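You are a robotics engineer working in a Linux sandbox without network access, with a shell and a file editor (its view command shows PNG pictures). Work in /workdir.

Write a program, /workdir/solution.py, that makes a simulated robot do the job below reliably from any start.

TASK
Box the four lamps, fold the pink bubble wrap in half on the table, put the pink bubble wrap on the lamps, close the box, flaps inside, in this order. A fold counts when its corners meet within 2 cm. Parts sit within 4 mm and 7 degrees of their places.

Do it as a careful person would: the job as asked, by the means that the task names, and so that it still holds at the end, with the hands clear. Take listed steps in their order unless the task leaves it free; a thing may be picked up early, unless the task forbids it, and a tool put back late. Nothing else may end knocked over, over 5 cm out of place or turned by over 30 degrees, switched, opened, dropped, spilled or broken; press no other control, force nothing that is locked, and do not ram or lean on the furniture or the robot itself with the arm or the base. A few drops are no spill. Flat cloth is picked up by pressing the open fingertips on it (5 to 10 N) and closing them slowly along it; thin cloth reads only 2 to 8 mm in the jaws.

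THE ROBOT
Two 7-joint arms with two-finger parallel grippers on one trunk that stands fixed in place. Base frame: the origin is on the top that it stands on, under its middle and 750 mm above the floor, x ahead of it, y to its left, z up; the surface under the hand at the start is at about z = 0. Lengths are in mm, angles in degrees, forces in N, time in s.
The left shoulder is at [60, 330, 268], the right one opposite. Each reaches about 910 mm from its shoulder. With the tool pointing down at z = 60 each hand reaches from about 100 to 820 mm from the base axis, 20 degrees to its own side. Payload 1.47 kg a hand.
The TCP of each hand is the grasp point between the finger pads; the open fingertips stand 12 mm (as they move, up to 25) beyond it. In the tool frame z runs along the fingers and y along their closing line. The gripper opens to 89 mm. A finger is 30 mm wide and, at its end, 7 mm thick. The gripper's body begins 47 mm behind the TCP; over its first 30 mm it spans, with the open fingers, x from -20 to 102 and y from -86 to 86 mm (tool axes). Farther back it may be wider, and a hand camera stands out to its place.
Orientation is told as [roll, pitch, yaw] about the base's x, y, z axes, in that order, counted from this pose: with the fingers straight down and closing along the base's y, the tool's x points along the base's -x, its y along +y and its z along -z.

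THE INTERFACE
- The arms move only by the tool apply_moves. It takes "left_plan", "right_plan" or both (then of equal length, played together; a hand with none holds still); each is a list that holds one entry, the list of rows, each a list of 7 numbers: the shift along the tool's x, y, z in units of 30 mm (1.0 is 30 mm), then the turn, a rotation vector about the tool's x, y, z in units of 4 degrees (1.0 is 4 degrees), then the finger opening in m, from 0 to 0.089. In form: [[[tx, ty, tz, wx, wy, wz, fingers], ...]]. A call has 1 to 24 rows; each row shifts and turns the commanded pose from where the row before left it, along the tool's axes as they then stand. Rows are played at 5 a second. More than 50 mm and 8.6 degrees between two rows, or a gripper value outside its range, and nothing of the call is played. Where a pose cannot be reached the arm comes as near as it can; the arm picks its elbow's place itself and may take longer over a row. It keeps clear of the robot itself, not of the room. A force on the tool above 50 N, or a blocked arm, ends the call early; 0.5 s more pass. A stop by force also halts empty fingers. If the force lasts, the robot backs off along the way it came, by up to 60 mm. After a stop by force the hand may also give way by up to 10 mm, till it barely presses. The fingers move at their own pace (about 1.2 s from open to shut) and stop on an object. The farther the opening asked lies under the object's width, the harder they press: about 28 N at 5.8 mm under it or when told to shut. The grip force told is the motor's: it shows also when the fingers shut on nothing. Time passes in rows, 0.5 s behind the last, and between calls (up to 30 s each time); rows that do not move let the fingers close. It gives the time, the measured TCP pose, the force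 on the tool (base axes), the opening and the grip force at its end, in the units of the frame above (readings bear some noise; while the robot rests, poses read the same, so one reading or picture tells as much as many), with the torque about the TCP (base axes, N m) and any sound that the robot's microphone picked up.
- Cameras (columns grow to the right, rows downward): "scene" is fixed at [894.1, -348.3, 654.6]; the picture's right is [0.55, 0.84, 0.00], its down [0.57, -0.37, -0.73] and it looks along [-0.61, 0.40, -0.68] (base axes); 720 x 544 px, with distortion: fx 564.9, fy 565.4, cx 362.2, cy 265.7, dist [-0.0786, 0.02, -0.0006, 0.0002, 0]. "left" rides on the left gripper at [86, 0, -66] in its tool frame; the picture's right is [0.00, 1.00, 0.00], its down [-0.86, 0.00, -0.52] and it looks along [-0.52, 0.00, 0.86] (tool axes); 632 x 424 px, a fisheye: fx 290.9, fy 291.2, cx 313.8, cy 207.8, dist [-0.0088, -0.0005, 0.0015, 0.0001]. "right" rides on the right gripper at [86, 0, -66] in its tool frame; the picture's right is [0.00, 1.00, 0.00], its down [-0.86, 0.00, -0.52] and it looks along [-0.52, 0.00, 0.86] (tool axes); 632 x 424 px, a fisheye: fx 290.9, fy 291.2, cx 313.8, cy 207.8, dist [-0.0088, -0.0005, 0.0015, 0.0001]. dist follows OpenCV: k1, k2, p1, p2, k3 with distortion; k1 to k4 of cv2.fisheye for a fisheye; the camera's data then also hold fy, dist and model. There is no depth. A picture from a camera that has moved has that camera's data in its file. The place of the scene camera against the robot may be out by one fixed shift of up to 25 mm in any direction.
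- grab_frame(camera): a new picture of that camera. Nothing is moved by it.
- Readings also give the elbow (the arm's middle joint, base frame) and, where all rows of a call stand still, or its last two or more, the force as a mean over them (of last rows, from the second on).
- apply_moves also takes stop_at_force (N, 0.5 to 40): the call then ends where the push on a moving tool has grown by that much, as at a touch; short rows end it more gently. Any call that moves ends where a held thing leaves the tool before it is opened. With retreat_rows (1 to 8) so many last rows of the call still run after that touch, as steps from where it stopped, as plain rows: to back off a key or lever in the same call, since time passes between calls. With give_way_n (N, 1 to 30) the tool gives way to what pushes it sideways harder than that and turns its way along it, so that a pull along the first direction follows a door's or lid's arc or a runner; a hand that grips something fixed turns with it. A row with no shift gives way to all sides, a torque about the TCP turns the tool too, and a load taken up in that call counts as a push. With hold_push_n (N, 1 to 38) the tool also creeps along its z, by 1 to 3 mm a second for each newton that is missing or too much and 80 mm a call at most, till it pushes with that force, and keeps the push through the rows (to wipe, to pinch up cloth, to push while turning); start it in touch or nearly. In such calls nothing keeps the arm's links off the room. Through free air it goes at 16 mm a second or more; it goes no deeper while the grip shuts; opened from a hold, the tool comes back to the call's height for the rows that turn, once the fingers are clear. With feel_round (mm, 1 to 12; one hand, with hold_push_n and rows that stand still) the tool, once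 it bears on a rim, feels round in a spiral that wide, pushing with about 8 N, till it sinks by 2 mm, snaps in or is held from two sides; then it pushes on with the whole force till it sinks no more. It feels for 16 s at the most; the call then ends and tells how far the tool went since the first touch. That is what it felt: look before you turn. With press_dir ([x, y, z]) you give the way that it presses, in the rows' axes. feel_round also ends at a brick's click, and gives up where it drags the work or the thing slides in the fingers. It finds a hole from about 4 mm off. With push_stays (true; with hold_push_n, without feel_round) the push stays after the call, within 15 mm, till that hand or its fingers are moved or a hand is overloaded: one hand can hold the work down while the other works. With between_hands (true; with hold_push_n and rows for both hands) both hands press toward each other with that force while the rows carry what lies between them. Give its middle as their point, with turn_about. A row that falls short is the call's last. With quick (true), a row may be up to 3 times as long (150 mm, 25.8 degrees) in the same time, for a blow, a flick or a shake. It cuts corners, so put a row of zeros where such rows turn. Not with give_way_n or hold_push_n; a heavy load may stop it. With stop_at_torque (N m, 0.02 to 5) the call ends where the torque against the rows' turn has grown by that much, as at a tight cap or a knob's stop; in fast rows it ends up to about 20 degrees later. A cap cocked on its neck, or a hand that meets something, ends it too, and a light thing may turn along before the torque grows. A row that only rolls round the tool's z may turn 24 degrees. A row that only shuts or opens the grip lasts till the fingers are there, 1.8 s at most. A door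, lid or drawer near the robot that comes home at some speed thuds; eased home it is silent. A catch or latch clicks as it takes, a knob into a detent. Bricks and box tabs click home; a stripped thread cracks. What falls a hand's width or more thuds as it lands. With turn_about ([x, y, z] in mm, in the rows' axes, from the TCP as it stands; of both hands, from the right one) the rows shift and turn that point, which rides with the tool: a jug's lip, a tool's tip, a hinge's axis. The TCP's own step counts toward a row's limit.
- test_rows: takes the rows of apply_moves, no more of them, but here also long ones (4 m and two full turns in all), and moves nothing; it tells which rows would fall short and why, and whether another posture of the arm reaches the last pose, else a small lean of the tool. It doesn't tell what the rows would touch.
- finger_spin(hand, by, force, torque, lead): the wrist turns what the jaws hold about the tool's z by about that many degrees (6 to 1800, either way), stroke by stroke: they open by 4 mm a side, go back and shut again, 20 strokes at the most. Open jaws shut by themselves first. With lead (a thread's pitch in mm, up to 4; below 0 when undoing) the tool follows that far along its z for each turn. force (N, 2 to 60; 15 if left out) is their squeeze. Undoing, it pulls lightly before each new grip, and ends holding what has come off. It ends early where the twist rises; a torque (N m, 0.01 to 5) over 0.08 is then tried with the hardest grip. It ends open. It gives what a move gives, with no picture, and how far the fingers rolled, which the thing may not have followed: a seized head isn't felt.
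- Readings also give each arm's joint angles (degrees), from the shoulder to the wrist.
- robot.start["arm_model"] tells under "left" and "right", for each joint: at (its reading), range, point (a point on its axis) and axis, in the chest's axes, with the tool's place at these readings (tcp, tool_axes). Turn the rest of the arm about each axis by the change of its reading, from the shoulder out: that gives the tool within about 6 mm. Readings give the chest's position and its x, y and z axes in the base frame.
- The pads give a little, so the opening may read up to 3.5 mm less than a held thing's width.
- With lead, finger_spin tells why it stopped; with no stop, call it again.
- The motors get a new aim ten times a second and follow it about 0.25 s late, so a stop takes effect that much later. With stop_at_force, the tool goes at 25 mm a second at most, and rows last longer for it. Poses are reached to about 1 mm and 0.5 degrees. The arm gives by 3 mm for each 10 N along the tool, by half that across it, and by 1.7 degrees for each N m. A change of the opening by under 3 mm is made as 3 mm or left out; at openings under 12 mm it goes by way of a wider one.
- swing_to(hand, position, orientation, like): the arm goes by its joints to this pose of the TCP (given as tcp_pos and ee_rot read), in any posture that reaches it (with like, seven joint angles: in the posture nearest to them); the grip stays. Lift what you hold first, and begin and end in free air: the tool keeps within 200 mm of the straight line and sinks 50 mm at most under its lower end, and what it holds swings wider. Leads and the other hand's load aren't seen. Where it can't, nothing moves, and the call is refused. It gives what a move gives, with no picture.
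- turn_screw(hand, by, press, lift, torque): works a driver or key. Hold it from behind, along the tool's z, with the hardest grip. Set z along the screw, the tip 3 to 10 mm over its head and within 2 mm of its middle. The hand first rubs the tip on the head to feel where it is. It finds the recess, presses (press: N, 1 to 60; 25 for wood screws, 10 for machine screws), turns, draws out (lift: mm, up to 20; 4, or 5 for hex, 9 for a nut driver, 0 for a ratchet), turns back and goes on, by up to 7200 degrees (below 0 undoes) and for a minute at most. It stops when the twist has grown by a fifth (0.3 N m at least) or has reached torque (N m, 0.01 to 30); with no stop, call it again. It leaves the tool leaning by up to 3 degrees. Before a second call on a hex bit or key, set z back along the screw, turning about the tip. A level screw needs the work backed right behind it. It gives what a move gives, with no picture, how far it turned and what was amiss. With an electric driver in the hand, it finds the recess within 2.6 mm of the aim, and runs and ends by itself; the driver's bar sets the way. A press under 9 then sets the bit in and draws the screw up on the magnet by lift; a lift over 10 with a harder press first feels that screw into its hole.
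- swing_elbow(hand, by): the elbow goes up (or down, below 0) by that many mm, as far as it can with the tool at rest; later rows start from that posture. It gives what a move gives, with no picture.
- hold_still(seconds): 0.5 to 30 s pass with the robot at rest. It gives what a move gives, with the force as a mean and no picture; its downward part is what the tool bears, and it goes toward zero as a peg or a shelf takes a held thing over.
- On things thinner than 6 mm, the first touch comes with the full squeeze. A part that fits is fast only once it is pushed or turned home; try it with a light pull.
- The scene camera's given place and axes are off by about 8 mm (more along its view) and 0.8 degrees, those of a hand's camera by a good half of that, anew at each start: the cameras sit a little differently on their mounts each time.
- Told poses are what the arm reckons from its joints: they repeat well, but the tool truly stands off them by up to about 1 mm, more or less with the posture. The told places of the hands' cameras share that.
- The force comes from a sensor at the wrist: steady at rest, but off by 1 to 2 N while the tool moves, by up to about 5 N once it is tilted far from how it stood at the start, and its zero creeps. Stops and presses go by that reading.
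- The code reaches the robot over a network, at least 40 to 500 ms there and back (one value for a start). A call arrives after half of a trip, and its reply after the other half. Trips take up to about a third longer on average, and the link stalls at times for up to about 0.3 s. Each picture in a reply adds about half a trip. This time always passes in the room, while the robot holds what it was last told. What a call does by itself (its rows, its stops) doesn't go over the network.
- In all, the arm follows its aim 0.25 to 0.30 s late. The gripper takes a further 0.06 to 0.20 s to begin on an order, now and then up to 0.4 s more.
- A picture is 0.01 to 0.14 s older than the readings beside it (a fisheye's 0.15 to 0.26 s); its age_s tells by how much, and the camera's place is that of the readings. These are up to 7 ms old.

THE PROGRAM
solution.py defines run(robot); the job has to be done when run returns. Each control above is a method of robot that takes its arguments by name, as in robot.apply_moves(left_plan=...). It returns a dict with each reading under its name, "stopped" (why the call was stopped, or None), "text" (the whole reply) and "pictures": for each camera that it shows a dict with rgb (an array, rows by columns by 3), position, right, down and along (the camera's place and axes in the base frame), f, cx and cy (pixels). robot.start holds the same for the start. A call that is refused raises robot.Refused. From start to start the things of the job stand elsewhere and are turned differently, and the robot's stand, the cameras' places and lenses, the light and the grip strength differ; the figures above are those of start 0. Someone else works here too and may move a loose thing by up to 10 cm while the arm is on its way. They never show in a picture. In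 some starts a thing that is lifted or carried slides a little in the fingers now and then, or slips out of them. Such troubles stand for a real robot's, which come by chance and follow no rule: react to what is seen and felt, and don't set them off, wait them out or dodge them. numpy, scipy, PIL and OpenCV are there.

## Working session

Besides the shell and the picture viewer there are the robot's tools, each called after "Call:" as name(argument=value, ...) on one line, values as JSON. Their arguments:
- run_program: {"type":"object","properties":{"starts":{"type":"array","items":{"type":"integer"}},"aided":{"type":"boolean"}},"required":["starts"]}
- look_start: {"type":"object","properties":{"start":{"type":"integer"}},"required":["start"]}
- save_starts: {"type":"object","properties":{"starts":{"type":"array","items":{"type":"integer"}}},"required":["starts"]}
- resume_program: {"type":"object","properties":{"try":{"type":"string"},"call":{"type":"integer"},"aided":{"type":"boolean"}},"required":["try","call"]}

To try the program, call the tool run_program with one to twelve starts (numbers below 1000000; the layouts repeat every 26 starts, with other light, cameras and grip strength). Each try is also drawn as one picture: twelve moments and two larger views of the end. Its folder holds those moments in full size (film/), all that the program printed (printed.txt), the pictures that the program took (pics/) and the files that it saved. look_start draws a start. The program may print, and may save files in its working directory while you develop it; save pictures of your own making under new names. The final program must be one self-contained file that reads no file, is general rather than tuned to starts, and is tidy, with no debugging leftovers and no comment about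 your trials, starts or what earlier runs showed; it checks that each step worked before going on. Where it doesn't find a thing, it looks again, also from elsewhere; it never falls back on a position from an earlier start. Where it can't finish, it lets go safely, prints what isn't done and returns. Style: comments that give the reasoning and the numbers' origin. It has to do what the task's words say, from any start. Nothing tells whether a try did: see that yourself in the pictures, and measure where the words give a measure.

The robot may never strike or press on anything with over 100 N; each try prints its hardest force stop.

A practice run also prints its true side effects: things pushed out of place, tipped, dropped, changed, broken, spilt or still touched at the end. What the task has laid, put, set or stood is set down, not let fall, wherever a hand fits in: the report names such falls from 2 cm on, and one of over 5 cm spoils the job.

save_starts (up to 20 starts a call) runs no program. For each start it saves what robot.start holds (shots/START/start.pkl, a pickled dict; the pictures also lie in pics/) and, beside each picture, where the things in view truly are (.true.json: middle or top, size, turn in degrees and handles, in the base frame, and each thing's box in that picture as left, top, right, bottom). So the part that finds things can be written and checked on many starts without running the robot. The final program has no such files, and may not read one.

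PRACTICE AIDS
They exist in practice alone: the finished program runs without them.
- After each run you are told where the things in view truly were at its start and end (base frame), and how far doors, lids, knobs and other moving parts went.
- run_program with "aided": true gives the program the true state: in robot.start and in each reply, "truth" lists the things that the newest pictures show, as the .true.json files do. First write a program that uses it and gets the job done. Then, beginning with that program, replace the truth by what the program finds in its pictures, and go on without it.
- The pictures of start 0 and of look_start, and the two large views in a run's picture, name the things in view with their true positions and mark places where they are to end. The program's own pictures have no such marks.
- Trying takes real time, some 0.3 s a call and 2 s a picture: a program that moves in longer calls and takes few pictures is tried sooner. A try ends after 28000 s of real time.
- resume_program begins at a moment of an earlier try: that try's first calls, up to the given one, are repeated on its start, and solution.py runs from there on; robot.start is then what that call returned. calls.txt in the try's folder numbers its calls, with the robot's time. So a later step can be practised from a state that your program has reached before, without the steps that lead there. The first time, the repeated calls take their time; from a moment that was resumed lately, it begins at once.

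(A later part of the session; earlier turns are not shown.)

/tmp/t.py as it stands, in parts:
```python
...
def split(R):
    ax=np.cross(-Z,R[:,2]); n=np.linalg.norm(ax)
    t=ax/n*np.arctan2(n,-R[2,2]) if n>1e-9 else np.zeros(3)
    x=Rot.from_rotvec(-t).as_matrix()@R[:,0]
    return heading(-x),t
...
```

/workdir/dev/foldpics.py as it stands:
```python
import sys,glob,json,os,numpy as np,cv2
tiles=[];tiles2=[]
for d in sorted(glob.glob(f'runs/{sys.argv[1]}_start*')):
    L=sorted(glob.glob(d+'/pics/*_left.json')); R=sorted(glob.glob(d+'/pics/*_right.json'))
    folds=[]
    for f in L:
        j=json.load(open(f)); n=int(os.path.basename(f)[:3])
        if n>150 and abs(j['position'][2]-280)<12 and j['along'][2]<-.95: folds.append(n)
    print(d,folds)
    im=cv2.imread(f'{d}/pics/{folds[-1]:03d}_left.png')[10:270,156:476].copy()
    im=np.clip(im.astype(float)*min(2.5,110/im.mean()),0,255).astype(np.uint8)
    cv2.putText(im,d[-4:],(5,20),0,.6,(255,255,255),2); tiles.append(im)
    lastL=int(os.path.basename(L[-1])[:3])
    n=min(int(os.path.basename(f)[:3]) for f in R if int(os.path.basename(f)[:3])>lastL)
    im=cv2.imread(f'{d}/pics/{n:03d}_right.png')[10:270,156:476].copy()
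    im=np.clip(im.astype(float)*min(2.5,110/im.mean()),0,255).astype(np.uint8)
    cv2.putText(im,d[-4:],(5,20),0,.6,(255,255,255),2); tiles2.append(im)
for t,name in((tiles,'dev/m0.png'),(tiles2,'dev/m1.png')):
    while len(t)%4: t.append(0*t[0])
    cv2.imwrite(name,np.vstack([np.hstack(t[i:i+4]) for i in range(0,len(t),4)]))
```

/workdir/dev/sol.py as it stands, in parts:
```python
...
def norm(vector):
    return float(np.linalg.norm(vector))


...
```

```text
truly, at the end (base frame, mm): mailer box middle [479.0, -130.0, 30.0], turned -1.0 degrees; long wrapped lamp middle [551.0, -133.0, 24.0], turned -1.0 degrees; short wrapped lamp middle [462.0, -132.0, 24.0], turned -3.0 degrees; long wrapped lamp middle [508.0, -133.0, 24.0], turned -5.0 degrees; long wrapped lamp middle [407.0, -126.0, 24.0], turned 3.0 degrees; pink bubble wrap middle [476.0, -138.0, 49.0], its own corners [[395.0, -203.0, 40.0], [393.0, -211.0, 43.0], [557.0, -202.0, 50.0], [560.0, -213.0, 45.0]], 50% lying open; table top [350.0, 0.0, 0.0], turned -90.0 degrees; lamps top [479.0, -130.0, 45.0], turned -1.0 degrees; mailer box left flap middle [417.0, -127.0, 59.0], turned to 1.0 degrees (shut 0.0, open 180.0); mailer box lid middle [480.0, -128.0, 62.0], turned to 0.5 degrees (shut 0.0, open 180.0); mailer box right flap middle [542.0, -129.0, 59.0], turned to 1.0 degrees (shut 0.0, open 180.0); parcel scale tare button middle [237.0, 541.0, 19.0], slid to -0.0 (shut 0.0, open 2.0); parcel scale middle [345.0, 615.0, 9.0], turned -90.0 degrees; green pass sticker middle [250.0, 401.0, 1.0], turned -90.0 degrees; green pass sticker middle [300.0, 405.0, 1.0], turned -80.0 degrees; sticker sheet middle [300.0, 405.0, 0.0], turned -86.0 degrees
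truly, parts that move: mailer box lid turns from 0 (shut) to 180 (open) degrees: 180.9 at the start, 0.5 to 185.7 on the way, 0.5 at the end; mailer box right flap turns from 0 (shut) to 180 (open) degrees: 152.1 at the start, -0 to 152.6 on the way, 1 at the end; mailer box tuck flap turns from 90 (shut) to 0 (open) degrees: 68 at the start, 12.6 to 87.6 on the way, 87.6 at the end; mailer box left flap turns from 0 (shut) to 180 (open) degrees: 180.1 at the start, -0 to 180.6 on the way, 1 at the end; parcel scale tare button slides from 0 (shut) to 2 (open) mm: -0 at the start, -0 to -0 on the way, -0 at the end
Done.

start 500022: the program ran to its end; ended at 590 s after 292 calls; force stops 0; side effects: none; picture: runs/087_start500022/film.png
truly, at the start (base frame, mm): mailer box middle [404.0, -272.0, 30.0], turned 26.0 degrees; long wrapped lamp middle [320.0, 158.0, 21.0], turned -83.0 degrees; short wrapped lamp middle [300.0, 71.0, 21.0], turned -90.0 degrees; long wrapped lamp middle [310.0, 10.0, 21.0], turned -88.0 degrees; pink bubble wrap middle [540.0, 15.0, 2.0], its own corners [[458.0, 170.0, 2.0], [457.0, -140.0, 3.0], [622.0, -140.0, 2.0], [623.0, 170.0, 2.0]], 100% lying open; lamps top [404.0, -272.0, 45.0], turned 26.0 degrees; mailer box right flap middle [522.0, -212.0, 76.0], turned to 152.1 degrees (shut 0.0, open 180.0); mailer box lid middle [325.0, -110.0, 60.0], turned to 180.9 degrees (shut 0.0, open 180.0); mailer box tuck flap middle [284.0, -26.0, 74.0], turned to 68.0 degrees (shut 90.0, open 0.0); mailer box left flap middle [279.0, -330.0, 58.0], turned to 180.1 degrees (shut 0.0, open 180.0); white weighing tray middle [295.0, 258.0, 13.0], turned -90.0 degrees; marker pen middle [460.0, 370.0, 9.0],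 turned -70.0 degrees; green pass sticker middle [350.0, 358.0, 1.0], turned -70.0 degrees; green pass sticker middle [300.0, 355.0, 1.0], turned -80.0 degrees; sticker sheet middle [300.0, 355.0, 0.0], turned -86.0 degrees; green pass sticker middle [250.0, 351.0, 1.0], turned -90.0 degrees
truly, at the end (base frame, mm): mailer box middle [480.0, -169.0, 30.0], turned -1.0 degrees; long wrapped lamp middle [551.0, -171.0, 24.0], turned 1.0 degrees; short wrapped lamp middle [459.0, -172.0, 24.0], turned -5.0 degrees; long wrapped lamp middle [508.0, -171.0, 24.0], turned -2.0 degrees; long wrapped lamp middle [407.0, -169.0, 24.0], turned 3.0 degrees; pink bubble wrap middle [483.0, -168.0, 49.0], its own corners [[406.0, -236.0, 42.0], [403.0, -246.0, 45.0], [567.0, -227.0, 50.0], [571.0, -238.0, 45.0]], 50% lying open; table top [350.0, -50.0, 0.0], turned -90.0 degrees; lamps top [480.0, -169.0, 45.0], turned -1.0 degrees; mailer box left flap middle [417.0, -166.0, 59.0], turned to 1.0 degrees (shut 0.0, open 180.0); mailer box lid middle [480.0, -167.0, 62.0], turned to 0.4 degrees (shut 0.0, open 180.0); mailer box right flap middle [543.0, -167.0, 59.0], turned to 1.0 degrees (shut 0.0, open 180.0); parcel scale tare button middle [238.0, 491.0, 19.0], slid to -0.0 (shut 0.0, open 2.0); parcel scale middle [345.0, 565.0, 9.0], turned -90.0 degrees; green pass sticker middle [250.0, 351.0, 1.0], turned -90.0 degrees; green pass sticker middle [300.0, 355.0, 1.0], turned -80.0 degrees; sticker sheet middle [300.0, 355.0, 0.0], turned -86.0 degrees
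truly, parts that move: mailer box right flap turns from 0 (shut) to 180 (open) degrees: 152.1 at the start, -0 to 152.7 on the way, 1 at the end; mailer box lid turns from 0 (shut) to 180 (open) degrees: 180.9 at the start, 0.1 to 187.3 on the way, 0.4 at the end; mailer box tuck flap turns from 90 (shut) to 0 (open) degrees: 68 at the start, 0.8 to 87.5 on the way, 87.5 at the end; mailer box left flap turns from 0 (shut) to 180 (open) degrees: 180.1 at the start, -0 to 180.7 on the way, 1 at the end; parcel scale tare button slides from 0 (shut) to 2 (open) mm: -0 at the start, -0 to -0 on the way, -0 at the end
Done.

start 500023: the program ran to its end; ended at 560 s after 289 calls; force stops 0; side effects: none; picture: runs/087_start500023/film.png
truly, at the start (base frame, mm): mailer box middle [308.0, -190.0, 30.0], turned -4.0 degrees; long wrapped lamp middle [290.0, 257.0, 21.0], turned -88.0 degrees; short wrapped lamp middle [310.0, 180.0, 21.0], turned -88.0 degrees; long wrapped lamp middle [276.0, 110.0, 21.0], turned -85.0 degrees; long wrapped lamp middle [216.0, 10.0, 21.0], turned -84.0 degrees; pink bubble wrap middle [540.0, 115.0, 2.0], its own corners [[458.0, 270.0, 2.0], [458.0, -40.0, 3.0], [622.0, -40.0, 2.0], [623.0, 270.0, 2.0]], 100% lying open; lamps top [308.0, -190.0, 45.0], turned -4.0 degrees; mailer box right flap middle [441.0, -197.0, 76.0], turned to 152.1 degrees (shut 0.0, open 180.0); mailer box tuck flap middle [328.0, 83.0, 74.0], turned to 68.0 degrees (shut 90.0, open 0.0); mailer box lid middle [322.0, -11.0, 60.0], turned to 180.9 degrees (shut 0.0, open 180.0); white weighing tray middle [295.0, 358.0, 13.0], turned -90.0 degrees; mailer box left flap middle [172.0, -177.0, 58.0], turned to 180.1 degrees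 (shut 0.0, open 180.0); marker pen middle [460.0, 470.0, 9.0], turned -70.0 degrees; green pass sticker middle [350.0, 458.0, 1.0], turned -70.0 degrees; green pass sticker middle [300.0, 455.0, 1.0], turned -80.0 degrees; sticker sheet middle [300.0, 455.0, 0.0], turned -86.0 degrees
truly, at the end (base frame, mm): mailer box middle [480.0, -79.0, 30.0], turned 0.0 degrees; long wrapped lamp middle [551.0, -81.0, 24.0], turned 1.0 degrees; short wrapped lamp middle [461.0, -82.0, 24.0], turned -3.0 degrees; long wrapped lamp middle [508.0, -81.0, 24.0], turned -3.0 degrees; long wrapped lamp middle [408.0, -74.0, 24.0], turned 3.0 degrees; pink bubble wrap middle [477.0, -83.0, 49.0], its own corners [[396.0, -147.0, 41.0], [397.0, -158.0, 44.0], [561.0, -142.0, 50.0], [560.0, -157.0, 45.0]], 49% lying open; table top [350.0, 50.0, 0.0], turned -90.0 degrees; lamps top [480.0, -79.0, 45.0], turned 0.0 degrees; mailer box left flap middle [417.0, -76.0, 59.0], turned to 1.0 degrees (shut 0.0, open 180.0); mailer box lid middle [480.0, -77.0, 62.0], turned to 0.2 degrees (shut 0.0, open 180.0); mailer box right flap middle [542.0, -77.0, 59.0], turned to 1.0 degrees (shut 0.0, open 180.0); mailer box tuck flap middle [479.0, -165.0, 46.0], turned to 87.3 degrees (shut 90.0, open 0.0); parcel scale tare button middle [238.0, 591.0, 19.0], slid to -0.0 (shut 0.0, open 2.0); parcel scale middle [345.0, 665.0, 9.0], turned -90.0 degrees; green pass sticker middle [250.0, 451.0, 1.0], turned -90.0 degrees; green pass sticker middle [300.0, 455.0, 1.0], turned -80.0 degrees
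truly, parts that move: mailer box right flap turns from 0 (shut) to 180 (open) degrees: 152.1 at the start, -0 to 152.7 on the way, 1 at the end; mailer box tuck flap turns from 90 (shut) to 0 (open) degrees: 68 at the start, 16.9 to 87.3 on the way, 87.3 at the end; mailer box lid turns from 0 (shut) to 180 (open) degrees: 180.9 at the start, 0.2 to 186 on the way, 0.2 at the end; mailer box left flap turns from 0 (shut) to 180 (open) degrees: 180.1 at the start, -0 to 180.7 on the way, 1 at the end; parcel scale tare button slides from 0 (shut) to 2 (open) mm: -0 at the start, -0 to -0 on the way, -0 at the end
Done.

start 500024: the program ran to its end; ended at 659 s after 336 calls; force stops 0; side effects: none; picture: runs/087_start500024/film.png
truly, at the start (base frame, mm): mailer box middle [350.0, -240.0, 30.0], turned -18.0 degrees; long wrapped lamp middle [232.0, 257.0, 21.0], turned -89.0 degrees; short wrapped lamp middle [328.0, 180.0, 21.0], turned -90.0 degrees; long wrapped lamp middle [282.0, 110.0, 21.0], turned -90.0 degrees; long wrapped lamp middle [251.0, 5.0, 21.0], turned -87.0 degrees; pink bubble wrap middle [540.0, 115.0, 2.0], its own corners [[458.0, 270.0, 2.0], [458.0, -40.0, 3.0], [622.0, -40.0, 2.0], [623.0, 270.0, 2.0]], 100% lying open; table top [350.0, 50.0, 0.0], turned -90.0 degrees; lamps top [350.0, -240.0, 45.0], turned -18.0 degrees; mailer box lid middle [405.0, -69.0, 60.0], turned to 180.9 degrees (shut 0.0, open 180.0); mailer box tuck flap middle [433.0, 20.0, 74.0], turned to 68.0 degrees (shut 90.0, open 0.0); mailer box right flap middle [477.0, -278.0, 76.0], turned to 152.1 degrees (shut 0.0, open 180.0); mailer box left flap middle [220.0, -196.0, 58.0], turned to 180.1 degrees (shut 0.0, open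 180.0); white weighing tray middle [295.0, 358.0, 13.0], turned -90.0 degrees; marker pen middle [460.0, 470.0, 9.0], turned -70.0 degrees; green pass sticker middle [350.0, 458.0, 1.0], turned -70.0 degrees; green pass sticker middle [300.0, 455.0, 1.0], turned -80.0 degrees
truly, at the end (base frame, mm): mailer box middle [480.0, -78.0, 30.0], turned -1.0 degrees; long wrapped lamp middle [552.0, -81.0, 24.0], turned -1.0 degrees; short wrapped lamp middle [462.0, -79.0, 24.0], turned -4.0 degrees; long wrapped lamp middle [509.0, -80.0, 24.0], turned -4.0 degrees; long wrapped lamp middle [408.0, -74.0, 24.0], turned 2.0 degrees; pink bubble wrap middle [484.0, -84.0, 48.0], its own corners [[407.0, -148.0, 37.0], [403.0, -161.0, 36.0], [567.0, -149.0, 50.0], [572.0, -152.0, 45.0]], 50% lying open; table top [350.0, 50.0, 0.0], turned -90.0 degrees; lamps top [480.0, -78.0, 45.0], turned -1.0 degrees; mailer box left flap middle [417.0, -75.0, 59.0], turned to 1.0 degrees (shut 0.0, open 180.0); mailer box lid middle [480.0, -76.0, 62.0], turned to 0.0 degrees (shut 0.0, open 180.0); mailer box right flap middle [543.0, -77.0, 59.0], turned to 1.0 degrees (shut 0.0, open 180.0); mailer box tuck flap middle [478.0, -165.0, 46.0], turned to 87.1 degrees (shut 90.0, open 0.0); parcel scale tare button middle [238.0, 591.0, 19.0], slid to -0.0 (shut 0.0, open 2.0); parcel scale middle [345.0, 665.0, 9.0], turned -90.0 degrees; green pass sticker middle [250.0, 451.0, 1.0], turned -90.0 degrees; green pass sticker middle [300.0, 455.0, 1.0], turned -80.0 degrees
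truly, parts that move: mailer box lid turns from 0 (shut) to 180 (open) degrees: 180.9 at the start, 0 to 186.5 on the way, 0 at the end; mailer box tuck flap turns from 90 (shut) to 0 (open) degrees: 68 at the start, 6 to 87.1 on the way, 87.1 at the end; mailer box right flap turns from 0 (shut) to 180 (open) degrees: 152.1 at the start, -0 to 152.7 on the way, 1 at the end; mailer box left flap turns from 0 (shut) to 180 (open) degrees: 180.1 at the start, -0 to 180.7 on the way, 1 at the end; parcel scale tare button slides from 0 (shut) to 2 (open) mm: -0 at the start, -0 to -0 on the way, -0 at the end; print key slides from 0 (shut) to 3 (open) mm: -0 at the start, -0 to -0 on the way, -0 at the end
Done.

start 500025: the program ran to its end; ended at 538 s after 299 calls; force stops 0; side effects: none; picture: runs/087_start500025/film.png
truly, at the start (base frame, mm): mailer box middle [389.0, -183.0, 30.0], turned -36.0 degrees; long wrapped lamp middle [320.0, 247.0, 21.0], turned -91.0 degrees; short wrapped lamp middle [310.0, 180.0, 21.0], turned -88.0 degrees; long wrapped lamp middle [344.0, 110.0, 21.0], turned -85.0 degrees; long wrapped lamp middle [255.0, 21.0, 21.0], turned -77.0 degrees; pink bubble wrap middle [540.0, 115.0, 2.0], its own corners [[458.0, 270.0, 2.0], [458.0, -40.0, 3.0], [622.0, -40.0, 2.0], [623.0, 270.0, 2.0]], 100% lying open; table top [350.0, 50.0, 0.0], turned -90.0 degrees; lamps top [389.0, -183.0, 45.0], turned -36.0 degrees; mailer box left flap middle [280.0, -102.0, 49.0], turned to 194.3 degrees (shut 0.0, open 180.0); mailer box tuck flap middle [549.0, 39.0, 59.0], turned to 68.0 degrees (shut 90.0, open 0.0); mailer box right flap middle [499.0, -259.0, 76.0], turned to 152.3 degrees (shut 0.0,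 open 180.0); mailer box lid middle [494.0, -38.0, 53.0], turned to 185.6 degrees (shut 0.0, open 180.0); white weighing tray middle [295.0, 358.0, 13.0], turned -90.0 degrees; marker pen middle [460.0, 470.0, 9.0], turned -70.0 degrees; green pass sticker middle [350.0, 458.0, 1.0], turned -70.0 degrees; green pass sticker middle [300.0, 455.0, 1.0], turned -80.0 degrees
truly, at the end (base frame, mm): mailer box middle [484.0, -76.0, 30.0], turned -5.0 degrees; long wrapped lamp middle [555.0, -82.0, 24.0], turned -3.0 degrees; short wrapped lamp middle [464.0, -76.0, 24.0], turned -10.0 degrees; long wrapped lamp middle [512.0, -79.0, 24.0], turned -6.0 degrees; long wrapped lamp middle [412.0, -70.0, 24.0], turned -2.0 degrees; pink bubble wrap middle [487.0, -78.0, 49.0], its own corners [[400.0, -138.0, 41.0], [399.0, -146.0, 45.0], [564.0, -152.0, 50.0], [564.0, -157.0, 45.0]], 49% lying open; table top [350.0, 50.0, 0.0], turned -90.0 degrees; lamps top [484.0, -76.0, 45.0], turned -5.0 degrees; mailer box left flap middle [422.0, -68.0, 59.0], turned to 1.0 degrees (shut 0.0, open 180.0); mailer box lid middle [484.0, -74.0, 62.0], turned to 0.2 degrees (shut 0.0, open 180.0); mailer box right flap middle [547.0, -79.0, 59.0], turned to 1.0 degrees (shut 0.0, open 180.0); parcel scale tare button middle [238.0, 591.0, 19.0], slid to -0.0 (shut 0.0, open 2.0); parcel scale middle [345.0, 665.0, 9.0], turned -90.0 degrees; green pass sticker middle [250.0, 451.0, 1.0], turned -90.0 degrees; green pass sticker middle [300.0, 455.0, 1.0], turned -80.0 degrees; sticker sheet middle [300.0, 455.0, 0.0], turned -86.0 degrees
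truly, parts that move: mailer box left flap turns from 0 (shut) to 180 (open) degrees: 194.3 at the start, -0 to 194.8 on the way, 1 at the end; mailer box tuck flap turns from 90 (shut) to 0 (open) degrees: 68 at the start, 31.5 to 87.4 on the way, 87.4 at the end; mailer box right flap turns from 0 (shut) to 180 (open) degrees: 152.3 at the start, -0 to 152.9 on the way, 1 at the end; mailer box lid turns from 0 (shut) to 180 (open) degrees: 185.6 at the start, 0.2 to 190.6 on the way, 0.2 at the end; parcel scale tare button slides from 0 (shut) to 2 (open) mm: -0 at the start, -0 to -0 on the way, -0 at the end
Done.

start 500026: the program ran to its end; ended at 553 s after 307 calls; force stops 0; side effects: none; picture: runs/087_start500026/film.png
truly, at the start (base frame, mm): mailer box middle [243.0, -55.0, 30.0], turned -100.0 degrees; long wrapped lamp middle [299.0, 357.0, 21.0], turned -93.0 degrees; short wrapped lamp middle [244.0, 281.0, 21.0], turned -97.0 degrees; long wrapped lamp middle [304.0, 208.0, 21.0], turned -91.0 degrees; long wrapped lamp middle [299.0, 113.0, 21.0], turned -85.0 degrees; pink bubble wrap middle [490.0, 215.0, 2.0], its own corners [[408.0, 370.0, 2.0], [408.0, 60.0, 3.0], [573.0, 60.0, 2.0], [573.0, 370.0, 2.0]], 100% lying open; table top [300.0, 150.0, 0.0], turned -90.0 degrees; lamps top [243.0, -55.0, 45.0], turned -100.0 degrees; mailer box left flap middle [269.0, 80.0, 58.0], turned to 180.1 degrees (shut 0.0, open 180.0); mailer box lid middle [421.0, -85.0, 60.0], turned to 180.9 degrees (shut 0.0, open 180.0); mailer box tuck flap middle [513.0, -101.0, 74.0], turned to 68.0 degrees (shut 90.0, open 0.0); marker pen middle [410.0, 570.0, 9.0], turned -70.0 degrees; green pass sticker middle [300.0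, 558.0, 1.0], turned -70.0 degrees; white weighing tray middle [245.0, 458.0, 13.0], turned -90.0 degrees; green pass sticker middle [250.0, 555.0, 1.0], turned -80.0 degrees; sticker sheet middle [250.0, 555.0, 0.0], turned -86.0 degrees
truly, at the end (base frame, mm): mailer box middle [481.0, 15.0, 30.0], turned -1.0 degrees; long wrapped lamp middle [553.0, 13.0, 24.0], turned 0.0 degrees; short wrapped lamp middle [463.0, 15.0, 24.0], turned -4.0 degrees; long wrapped lamp middle [510.0, 12.0, 24.0], turned -3.0 degrees; long wrapped lamp middle [409.0, 19.0, 24.0], turned 3.0 degrees; pink bubble wrap middle [486.0, 16.0, 49.0], its own corners [[409.0, -52.0, 40.0], [407.0, -63.0, 43.0], [571.0, -41.0, 50.0], [574.0, -52.0, 45.0]], 50% lying open; table top [300.0, 150.0, 0.0], turned -90.0 degrees; lamps top [481.0, 15.0, 45.0], turned -1.0 degrees; mailer box left flap middle [418.0, 18.0, 59.0], turned to 1.0 degrees (shut 0.0, open 180.0); mailer box lid middle [481.0, 17.0, 63.0], turned to 0.7 degrees (shut 0.0, open 180.0); mailer box right flap middle [544.0, 16.0, 59.0], turned to 1.0 degrees (shut 0.0, open 180.0); green pass sticker middle [250.0, 555.0, 1.0], turned -80.0 degrees; sticker sheet middle [250.0, 555.0, 0.0], turned -86.0 degrees; parcel scale tare button middle [188.0, 691.0, 19.0], slid to -0.0 (shut 0.0, open 2.0); green pass sticker middle [300.0, 558.0, 1.0], turned -70.0 degrees; green pass sticker middle [200.0, 551.0, 1.0], turned -90.0 degrees
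truly, parts that move: mailer box left flap turns from 0 (shut) to 180 (open) degrees: 180.1 at the start, -0 to 180.6 on the way, 1 at the end; mailer box lid turns from 0 (shut) to 180 (open) degrees: 180.9 at the start, 0.7 to 187 on the way, 0.7 at the end; mailer box tuck flap turns from 90 (shut) to 0 (open) degrees: 68 at the start, 22.9 to 87.8 on the way, 87.8 at the end; parcel scale tare button slides from 0 (shut) to 2 (open) mm: -0 at the start, -0 to -0 on the way, -0 at the end; mailer box right flap turns from 0 (shut) to 180 (open) degrees: 152.1 at the start, -0 to 152.6 on the way, 1 at the end
Done.

start 500027: the program ran to its end; ended at 560 s after 290 calls; force stops 0; side effects: none; picture: runs/087_start500027/film.png
truly, at the start (base frame, mm): mailer box middle [405.0, -177.0, 30.0], turned -4.0 degrees; long wrapped lamp middle [313.0, 263.0, 21.0], turned -88.0 degrees; short wrapped lamp middle [304.0, 190.0, 21.0], turned -94.0 degrees; long wrapped lamp middle [301.0, 103.0, 21.0], turned -91.0 degrees; long wrapped lamp middle [293.0, 28.0, 21.0], turned -100.0 degrees; pink bubble wrap middle [540.0, 115.0, 2.0], its own corners [[458.0, 270.0, 2.0], [458.0, -40.0, 3.0], [622.0, -40.0, 2.0], [622.0, 270.0, 2.0]], 100% lying open; lamps top [405.0, -177.0, 45.0], turned -4.0 degrees; mailer box tuck flap middle [424.0, 96.0, 74.0], turned to 68.0 degrees (shut 90.0, open 0.0); mailer box lid middle [418.0, 3.0, 60.0], turned to 180.9 degrees (shut 0.0, open 180.0); mailer box left flap middle [268.0, -164.0, 58.0], turned to 180.1 degrees (shut 0.0, open 180.0); mailer box right flap middle [537.0, -184.0, 76.0], turned to 152.1 degrees (shut 0.0, open 180.0); white weighing tray middle [295.0, 358.0, 13.0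], turned -90.0 degrees; green pass sticker middle [350.0, 459.0, 1.0], turned -70.0 degrees; green pass sticker middle [300.0, 455.0, 1.0], turned -80.0 degrees; sticker sheet middle [300.0, 455.0, 0.0], turned -86.0 degrees
truly, at the end (base frame, mm): mailer box middle [480.0, -75.0, 30.0], turned 0.0 degrees; long wrapped lamp middle [551.0, -76.0, 24.0], turned 1.0 degrees; short wrapped lamp middle [461.0, -77.0, 24.0], turned -3.0 degrees; long wrapped lamp middle [509.0, -77.0, 24.0], turned -2.0 degrees; long wrapped lamp middle [408.0, -72.0, 24.0], turned 4.0 degrees; pink bubble wrap middle [482.0, -81.0, 49.0], its own corners [[402.0, -144.0, 40.0], [401.0, -157.0, 43.0], [565.0, -142.0, 50.0], [567.0, -154.0, 45.0]], 50% lying open; table top [350.0, 50.0, 0.0], turned -90.0 degrees; lamps top [480.0, -75.0, 45.0], turned 0.0 degrees; mailer box left flap middle [417.0, -72.0, 59.0], turned to 1.0 degrees (shut 0.0, open 180.0); mailer box lid middle [480.0, -73.0, 62.0], turned to 0.5 degrees (shut 0.0, open 180.0); mailer box right flap middle [543.0, -72.0, 59.0], turned to 1.0 degrees (shut 0.0, open 180.0); parcel scale tare button middle [237.0, 591.0, 19.0], slid to -0.0 (shut 0.0, open 2.0); parcel scale middle [345.0, 665.0, 9.0], turned -90.0 degrees; green pass sticker middle [250.0, 451.0, 1.0], turned -90.0 degrees; green pass sticker middle [300.0, 455.0, 1.0], turned -80.0 degrees; sticker sheet middle [300.0, 455.0, 0.0], turned -86.0 degrees
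truly, parts that move: mailer box tuck flap turns from 90 (shut) to 0 (open) degrees: 68 at the start, 13.8 to 87.7 on the way, 87.7 at the end; mailer box lid turns from 0 (shut) to 180 (open) degrees: 180.9 at the start, 0.5 to 185.6 on the way, 0.5 at the end; mailer box left flap turns from 0 (shut) to 180 (open) degrees: 180.1 at the start, -0 to 180.6 on the way, 1 at the end; mailer box right flap turns from 0 (shut) to 180 (open) degrees: 152.1 at the start, -0 to 152.7 on the way, 1 at the end; parcel scale tare button slides from 0 (shut) to 2 (open) mm: -0 at the start, -0 to -0 on the way, -0 at the end
Done.

start 500028: the program ran to its end; ended at 565 s after 288 calls; force stops 0; side effects: none; picture: runs/087_start500028/film.png
truly, at the start (base frame, mm): mailer box middle [385.0, -196.0, 30.0], turned -95.0 degrees; long wrapped lamp middle [351.0, 259.0, 21.0], turned -84.0 degrees; short wrapped lamp middle [349.0, 186.0, 21.0], turned -89.0 degrees; long wrapped lamp middle [318.0, 110.0, 21.0], turned -87.0 degrees; long wrapped lamp middle [247.0, 6.0, 21.0], turned -68.0 degrees; pink bubble wrap middle [540.0, 115.0, 2.0], its own corners [[458.0, 270.0, 2.0], [458.0, -40.0, 3.0], [622.0, -40.0, 2.0], [623.0, 270.0, 2.0]], 100% lying open; table top [350.0, 50.0, 0.0], turned -90.0 degrees; lamps top [385.0, -196.0, 45.0], turned -95.0 degrees; mailer box left flap middle [399.0, -60.0, 58.0], turned to 180.1 degrees (shut 0.0, open 180.0); mailer box lid middle [564.0, -212.0, 60.0], turned to 180.9 degrees (shut 0.0, open 180.0); mailer box right flap middle [376.0, -329.0, 76.0], turned to 152.1 degrees (shut 0.0, open 180.0); mailer box tuck flap middle [657.0, -219.0, 74.0], turned to 68.0 degrees (shut 90.0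, open 0.0); white weighing tray middle [295.0, 358.0, 13.0], turned -90.0 degrees; green pass sticker middle [300.0, 455.0, 1.0], turned -80.0 degrees; sticker sheet middle [300.0, 455.0, 0.0], turned -86.0 degrees; green pass sticker middle [350.0, 458.0, 1.0], turned -70.0 degrees
truly, at the end (base frame, mm): mailer box middle [478.0, -81.0, 30.0], turned -1.0 degrees; long wrapped lamp middle [550.0, -81.0, 24.0], turned 1.0 degrees; short wrapped lamp middle [462.0, -84.0, 24.0], turned -4.0 degrees; long wrapped lamp middle [507.0, -82.0, 24.0], turned -3.0 degrees; long wrapped lamp middle [406.0, -77.0, 24.0], turned 3.0 degrees; pink bubble wrap middle [480.0, -82.0, 49.0], its own corners [[404.0, -150.0, 40.0], [400.0, -161.0, 43.0], [564.0, -144.0, 50.0], [569.0, -151.0, 45.0]], 50% lying open; table top [350.0, 50.0, 0.0], turned -90.0 degrees; lamps top [478.0, -81.0, 45.0], turned -1.0 degrees; mailer box left flap middle [415.0, -78.0, 59.0], turned to 1.0 degrees (shut 0.0, open 180.0); mailer box lid middle [478.0, -79.0, 62.0], turned to 0.5 degrees (shut 0.0, open 180.0); mailer box right flap middle [541.0, -79.0, 59.0], turned to 1.0 degrees (shut 0.0, open 180.0); mailer box tuck flap middle [477.0, -168.0, 47.0], turned to 87.6 degrees (shut 90.0, open 0.0); parcel scale tare button middle [238.0, 591.0, 19.0], slid to -0.0 (shut 0.0, open 2.0); parcel scale middle [345.0, 665.0, 9.0], turned -90.0 degrees; green pass sticker middle [250.0, 451.0, 1.0], turned -90.0 degrees; green pass sticker middle [300.0, 455.0, 1.0], turned -80.0 degrees
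truly, parts that move: mailer box left flap turns from 0 (shut) to 180 (open) degrees: 180.1 at the start, -0 to 180.6 on the way, 1 at the end; mailer box lid turns from 0 (shut) to 180 (open) degrees: 180.9 at the start, 0.5 to 185.1 on the way, 0.5 at the end; mailer box right flap turns from 0 (shut) to 180 (open) degrees: 152.1 at the start, -0 to 152.7 on the way, 1 at the end; mailer box tuck flap turns from 90 (shut) to 0 (open) degrees: 68 at the start, 15.8 to 87.6 on the way, 87.6 at the end; parcel scale tare button slides from 0 (shut) to 2 (open) mm: -0 at the start, -0 to -0 on the way, -0 at the end; print key slides from 0 (shut) to 3 (open) mm: -0 at the start, -0 to -0 on the way, -0 at the end
Done.

start 500029: the program ran to its end; ended at 588 s after 290 calls; force stops 0; side effects: none; picture: runs/087_start500029/film.png
truly, at the start (base frame, mm): mailer box middle [335.0, -221.0, 30.0], turned -11.0 degrees; long wrapped lamp middle [295.0, 203.0, 21.0], turned -90.0 degrees; short wrapped lamp middle [350.0, 132.0, 21.0], turned -90.0 degrees; long wrapped lamp middle [278.0, 55.0, 21.0], turned -93.0 degrees; long wrapped lamp middle [362.0, -27.0, 21.0], turned -92.0 degrees; pink bubble wrap middle [540.0, 65.0, 2.0], its own corners [[458.0, 220.0, 2.0], [457.0, -90.0, 3.0], [622.0, -90.0, 2.0], [623.0, 220.0, 2.0]], 100% lying open; lamps top [335.0, -221.0, 45.0], turned -11.0 degrees; mailer box right flap middle [466.0, -244.0, 76.0], turned to 152.1 degrees (shut 0.0, open 180.0); mailer box tuck flap middle [388.0, 48.0, 74.0], turned to 68.0 degrees (shut 90.0, open 0.0); mailer box lid middle [371.0, -44.0, 60.0], turned to 180.9 degrees (shut 0.0, open 180.0); white weighing tray middle [295.0, 308.0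, 13.0], turned -90.0 degrees; mailer box left flap middle [201.0, -192.0, 58.0], turned to 180.1 degrees (shut 0.0, open 180.0); green pass sticker middle [350.0, 408.0, 1.0], turned -70.0 degrees; marker pen middle [460.0, 420.0, 9.0], turned -70.0 degrees; green pass sticker middle [300.0, 405.0, 1.0], turned -80.0 degrees; sticker sheet middle [300.0, 405.0, 0.0], turned -86.0 degrees
truly, at the end (base frame, mm): mailer box middle [479.0, -125.0, 30.0], turned -1.0 degrees; long wrapped lamp middle [551.0, -128.0, 24.0], turned -1.0 degrees; short wrapped lamp middle [461.0, -126.0, 24.0], turned -3.0 degrees; long wrapped lamp middle [507.0, -128.0, 24.0], turned -5.0 degrees; long wrapped lamp middle [407.0, -122.0, 24.0], turned 3.0 degrees; pink bubble wrap middle [483.0, -129.0, 49.0], its own corners [[406.0, -195.0, 39.0], [404.0, -208.0, 40.0], [568.0, -190.0, 50.0], [571.0, -199.0, 45.0]], 50% lying open; table top [350.0, 0.0, 0.0], turned -90.0 degrees; lamps top [479.0, -125.0, 45.0], turned -1.0 degrees; mailer box left flap middle [417.0, -122.0, 59.0], turned to 1.0 degrees (shut 0.0, open 180.0); mailer box lid middle [480.0, -123.0, 63.0], turned to 0.7 degrees (shut 0.0, open 180.0); mailer box right flap middle [542.0, -124.0, 59.0], turned to 1.0 degrees (shut 0.0, open 180.0); mailer box tuck flap middle [478.0, -212.0, 48.0], turned to 87.8 degrees (shut 90.0, open 0.0); parcel scale tare button middle [238.0, 541.0, 19.0], slid to -0.0 (shut 0.0, open 2.0); parcel scale middle [345.0, 615.0, 9.0], turned -90.0 degrees; green pass sticker middle [250.0, 401.0, 1.0], turned -90.0 degrees; green pass sticker middle [300.0, 405.0, 1.0], turned -80.0 degrees
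truly, parts that move: mailer box right flap turns from 0 (shut) to 180 (open) degrees: 152.1 at the start, -0 to 152.7 on the way, 1 at the end; mailer box tuck flap turns from 90 (shut) to 0 (open) degrees: 68 at the start, 27.3 to 87.8 on the way, 87.8 at the end; mailer box lid turns from 0 (shut) to 180 (open) degrees: 180.9 at the start, 0.7 to 185.3 on the way, 0.7 at the end; mailer box left flap turns from 0 (shut) to 180 (open) degrees: 180.1 at the start, -0 to 180.6 on the way, 1 at the end; parcel scale tare button slides from 0 (shut) to 2 (open) mm: -0 at the start, -0 to -0 on the way, -0 at the end; print key slides from 0 (shut) to 3 (open) mm: -0 at the start, -0 to -0 on the way, -0 at the end
Done.
```

```bash
cd /workdir; python3 - <<'EOF'
import numpy as np
C={18:[[406,-247,40],[402,-259,43],[566,-243,50],[571,-251,45]],
19:[[404,-144,41],[406,-157,44],[570,-141,49],[569,-151,44]],
20:[[405,-137,41],[403,-150,44],[567,-133,50],[570,-142,45]],
21:[[395,-203,40],[393,-211,43],[557,-202,50],[560,-213,45]],
22:[[406,-236,42],[403,-246,45],[567,-227,50],[571,-238,45]],
23:[[396,-147,41],[397,-158,44],[561,-142,50],[560,-157,45]],
24:[[407,-148,37],[403,-161,36],[567,-149,50],[572,-152,45]],
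25:[[400,-138,41],[399,-146,45],[564,-152,50],[564,-157,45]],
26:[[409,-52,40],[407,-63,43],[571,-41,50],[574,-52,45]],
27:[[402,-144,40],[401,-157,43],[565,-142,50],[567,-154,45]],
28:[[404,-150,40],[400,-161,43],[564,-144,50],[569,-151,45]],
29:[[406,-195,39],[404,-208,40],[568,-190,50],[571,-199,45]]}
for k,c in C.items():
    c=np.array(c,float); print(500000+k, round(np.linalg.norm(c[0]-c[1]),1), round(np.linalg.norm(c[2]-c[3]),1))
EOF
for d in runs/087_*; do echo $d: $(cat $d/printed.txt | tr '\n' '|'); done; python3 dev/foldpics.py 087
```

```text
500018 13.0 10.7
500019 13.5 11.2
500020 13.5 10.7
500021 8.8 12.4
500022 10.9 12.7
500023 11.4 15.8
500024 13.6 7.7
500025 9.0 7.1
500026 11.6 12.4
500027 13.4 13.2
500028 12.1 9.9
500029 13.2 10.7
runs/087_start500018: Done.|
runs/087_start500019: Done.|
runs/087_start500020: Done.|
runs/087_start500021: Done.|
runs/087_start500022: Done.|
runs/087_start500023: Done.|
runs/087_start500024: Done.|
runs/087_start500025: Done.|
runs/087_start500026: Done.|
runs/087_start500027: Done.|
runs/087_start500028: Done.|
runs/087_start500029: Done.|
runs/087_start500018 [224, 255]
runs/087_start500019 [241, 273]
runs/087_start500020 [240, 271]
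runs/087_start500021 [220, 251]
runs/087_start500022 [227, 258]
runs/087_start500023 [224, 255]
runs/087_start500024 [273, 305]
runs/087_start500025 [220, 251]
runs/087_start500026 [241, 272]
runs/087_start500027 [224, 256]
runs/087_start500028 [223, 254]
runs/087_start500029 [225, 256]
```

View /workdir/dev/m0.png

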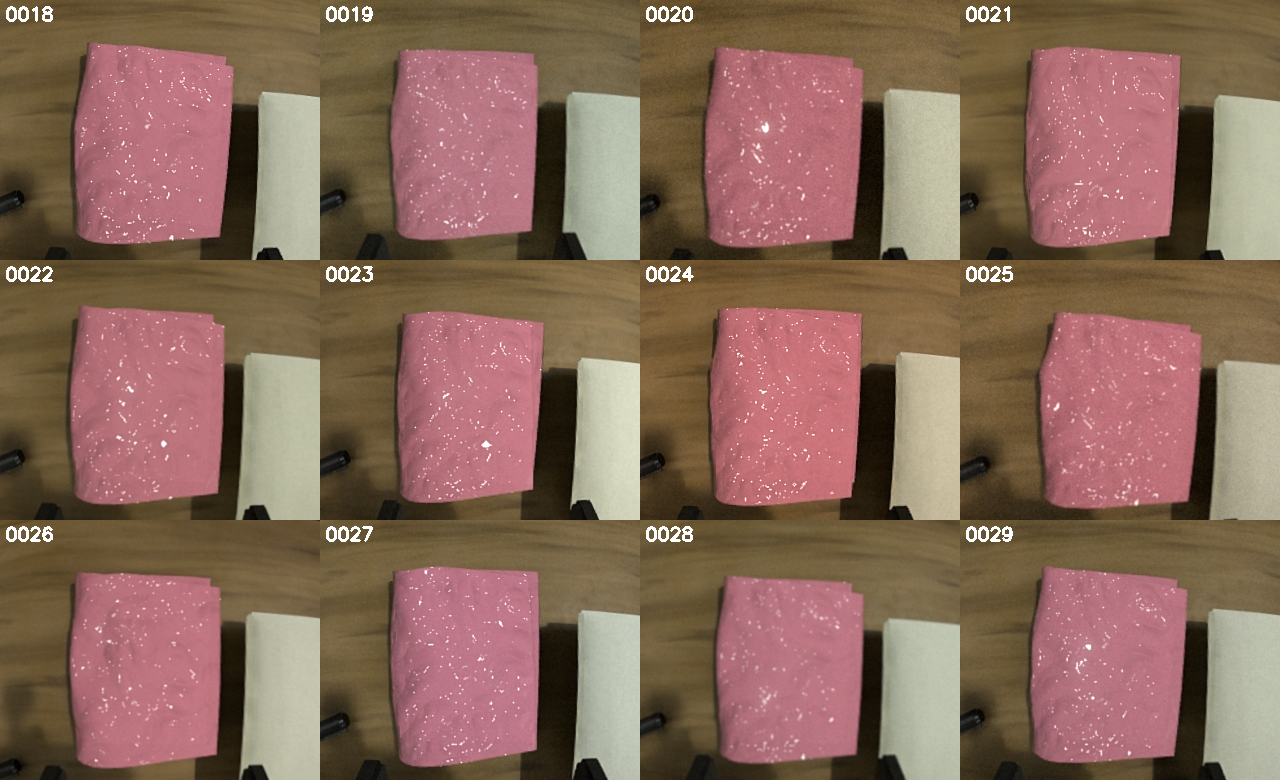

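View /workdir/runs/087_start500024/film.png

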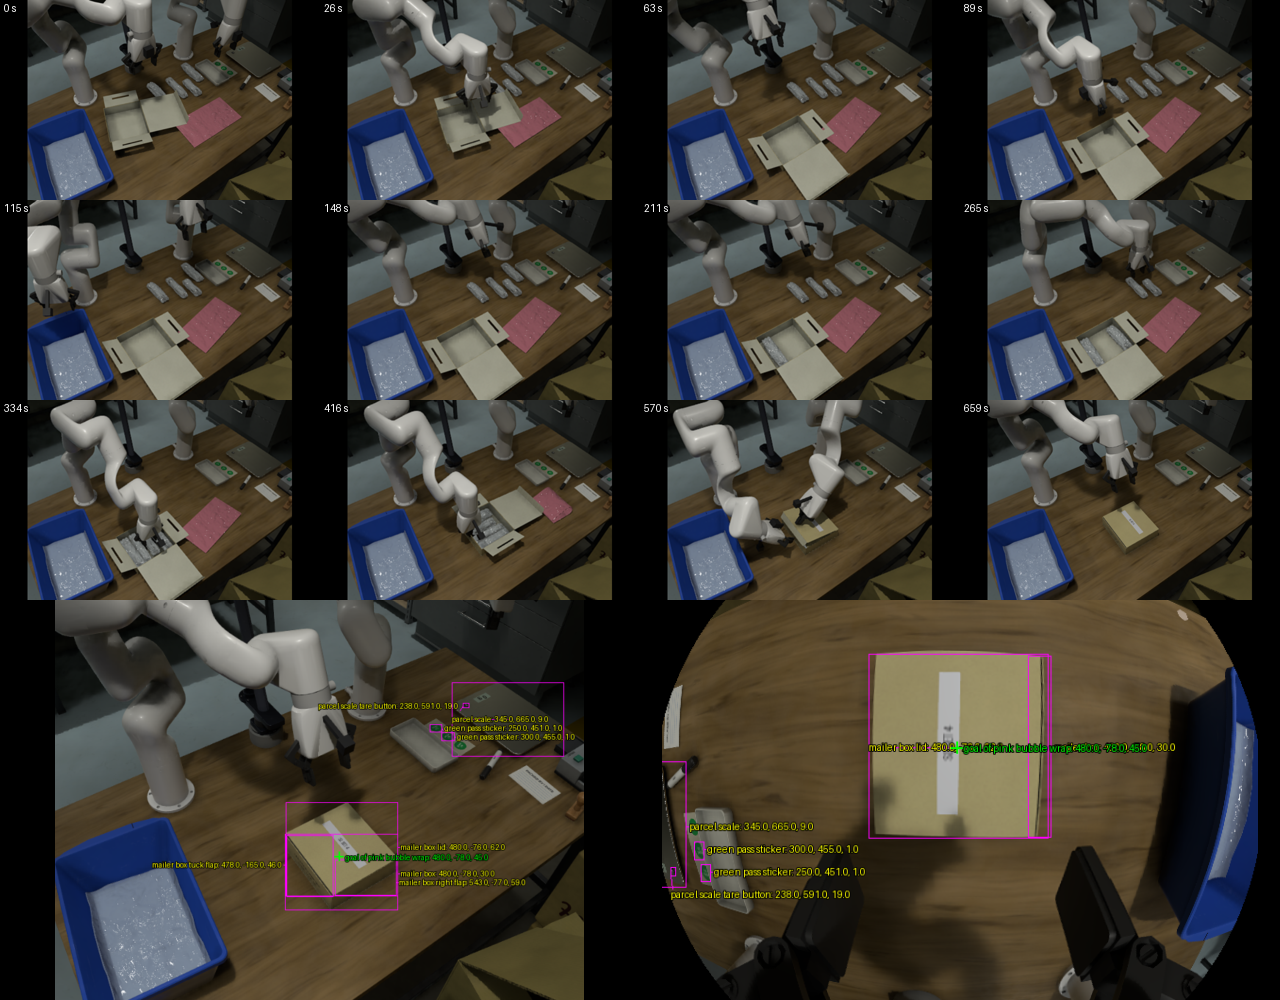

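View /workdir/runs/087_start500025/film.png

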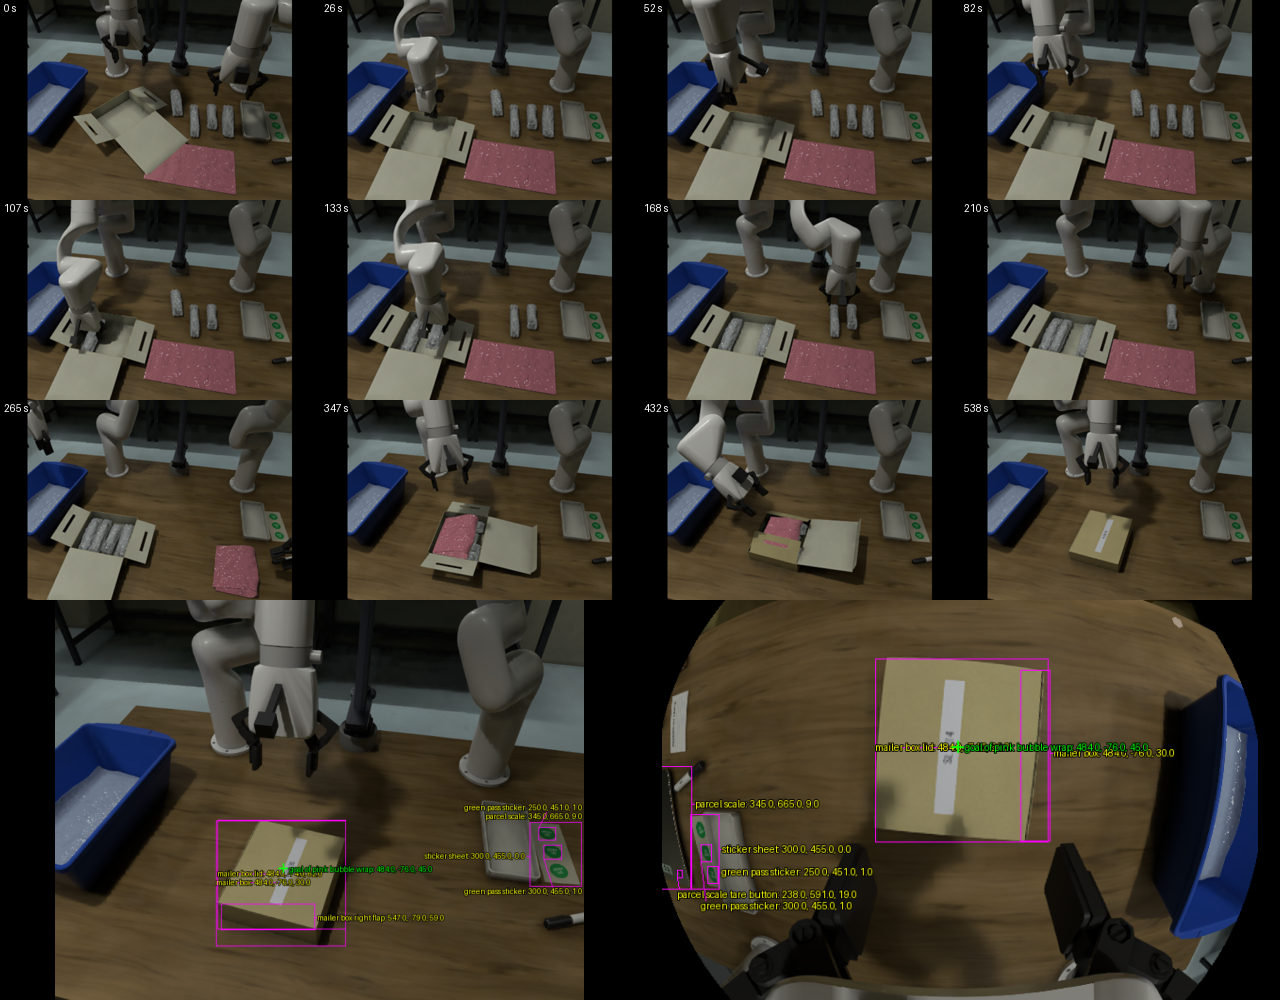

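```bash
cd /workdir; python3 - <<'EOF'
import sys,glob,json,os,cv2,numpy as np
sys.path.insert(0,'.')
import solution as S
def seq(d):
    return ''.join({'apply_moves':'m','swing_to':'S','hold_still':'.','grab_frame':'P'}.get(l.split()[3],'?') for l in open(d+'/calls.txt') if l.split()[0].isdigit())
for n in (500023,500024,500025): print(n,seq(f'runs/087_start{n}'))
d='runs/087_start500025'
fs=[f for f in sorted(glob.glob(d+'/pics/*_right.png')) if int(os.path.basename(f)[:3])>265]
print(fs)
ims=[]
for f in fs[:6]:
    im=cv2.imread(f)[0:300,100:520].copy(); cv2.putText(im,os.path.basename(f)[:3],(5,20),0,.6,(255,255,255),2); ims.append(im)
while len(ims)<6: ims.append(0*ims[0])
cv2.imwrite('dev/a.png',np.vstack([np.hstack(ims[:3]),np.hstack(ims[3:6])]))
EOF
```

```text
500023 SS.PS.PSm.PmmmmmmmS.PS.PS.PS.PS.PS.PS.PSS.PS.PS.PS.PS.PmS.PSS.PS.PSm.Pmmmm.PmmmmmS.PS.PSm.Pmmmm.PmmmmmS.PSmmmmmS.PS.PSm.Pmmmm.PmmmmmS.PSmmmmmS.PS.PSm.Pmmmm.PmmmmmS.PSS.PS.Pmm.Pmm.PmmmmmS.PmSS.PSm.PmmmmmmmS.PS.PS.PSS.PmSm.Pmmmm..PmmmmSS.PS.PSmmmm.mmmS.PSmmmm.mmmS.PSmmmSmmmmmmm.mm.mmmmSmS.P
500024 SS.PS.PSmmmmmS.PS.PS.PSm.PmmmmmmS.PS.PS.PS.PSm.PmmmmmmS.PS.PS.PS.PS.PSS.PS.PS.PS.PS.PmS.PSS.PS.PSm.PmmmmmmmS.PS.PSm.Pmmmm.PmmmmmS.PS.PSm.Pmmmm.PmmmmmS.PSmmmmmS.PS.PSm.Pmmmm.PmmmmmS.PSmmmmmS.PS.PSm.Pmmmm.PmmmmmS.PSS.PS.Pmm.Pmm.PmmmmmS.PmSS.PSm.PmmmmmmmS.PS.PS.PSS.PmSm.Pmmmm..PmmmmSS.PS.PSmmmm.mmmS.PSmmmm.mmmS.PSmmmSmmmmmmm.mm.mmmmSmS.P
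500025 SS.PS.PSm.PmmmmmmS.PS.PS.PS.PS.PS.PS.PSS.PS.PS.PS.PS.PmS.PSS.PS.PSm.Pmmmm.PmmmmmS.PS.PSm.Pmmmm.PmmmmmS.PSmmmmmS.PS.PSm.Pmmmm.PmmmmmS.PSmmmmmS.PS.PSm.Pmmmm.PmmmmmS.PSS.PS.Pmm.Pmm.PmmmmmS.PmSS.PSm.PmmmmmmmS.PS.PS.PSS.PmSm.Pmmmm..PmmmmSS.PS.PSmmmm.mmmS.PSmmmm.mmmS.PSSmm.mmSS.PSmmmSmmmmmmm.mm.mmmmSmS.P
['runs/087_start500025/pics/274_right.png', 'runs/087_start500025/pics/277_right.png', 'runs/087_start500025/pics/290_right.png', 'runs/087_start500025/pics/303_right.png', 'runs/087_start500025/pics/315_right.png', 'runs/087_start500025/pics/344_right.png']
```

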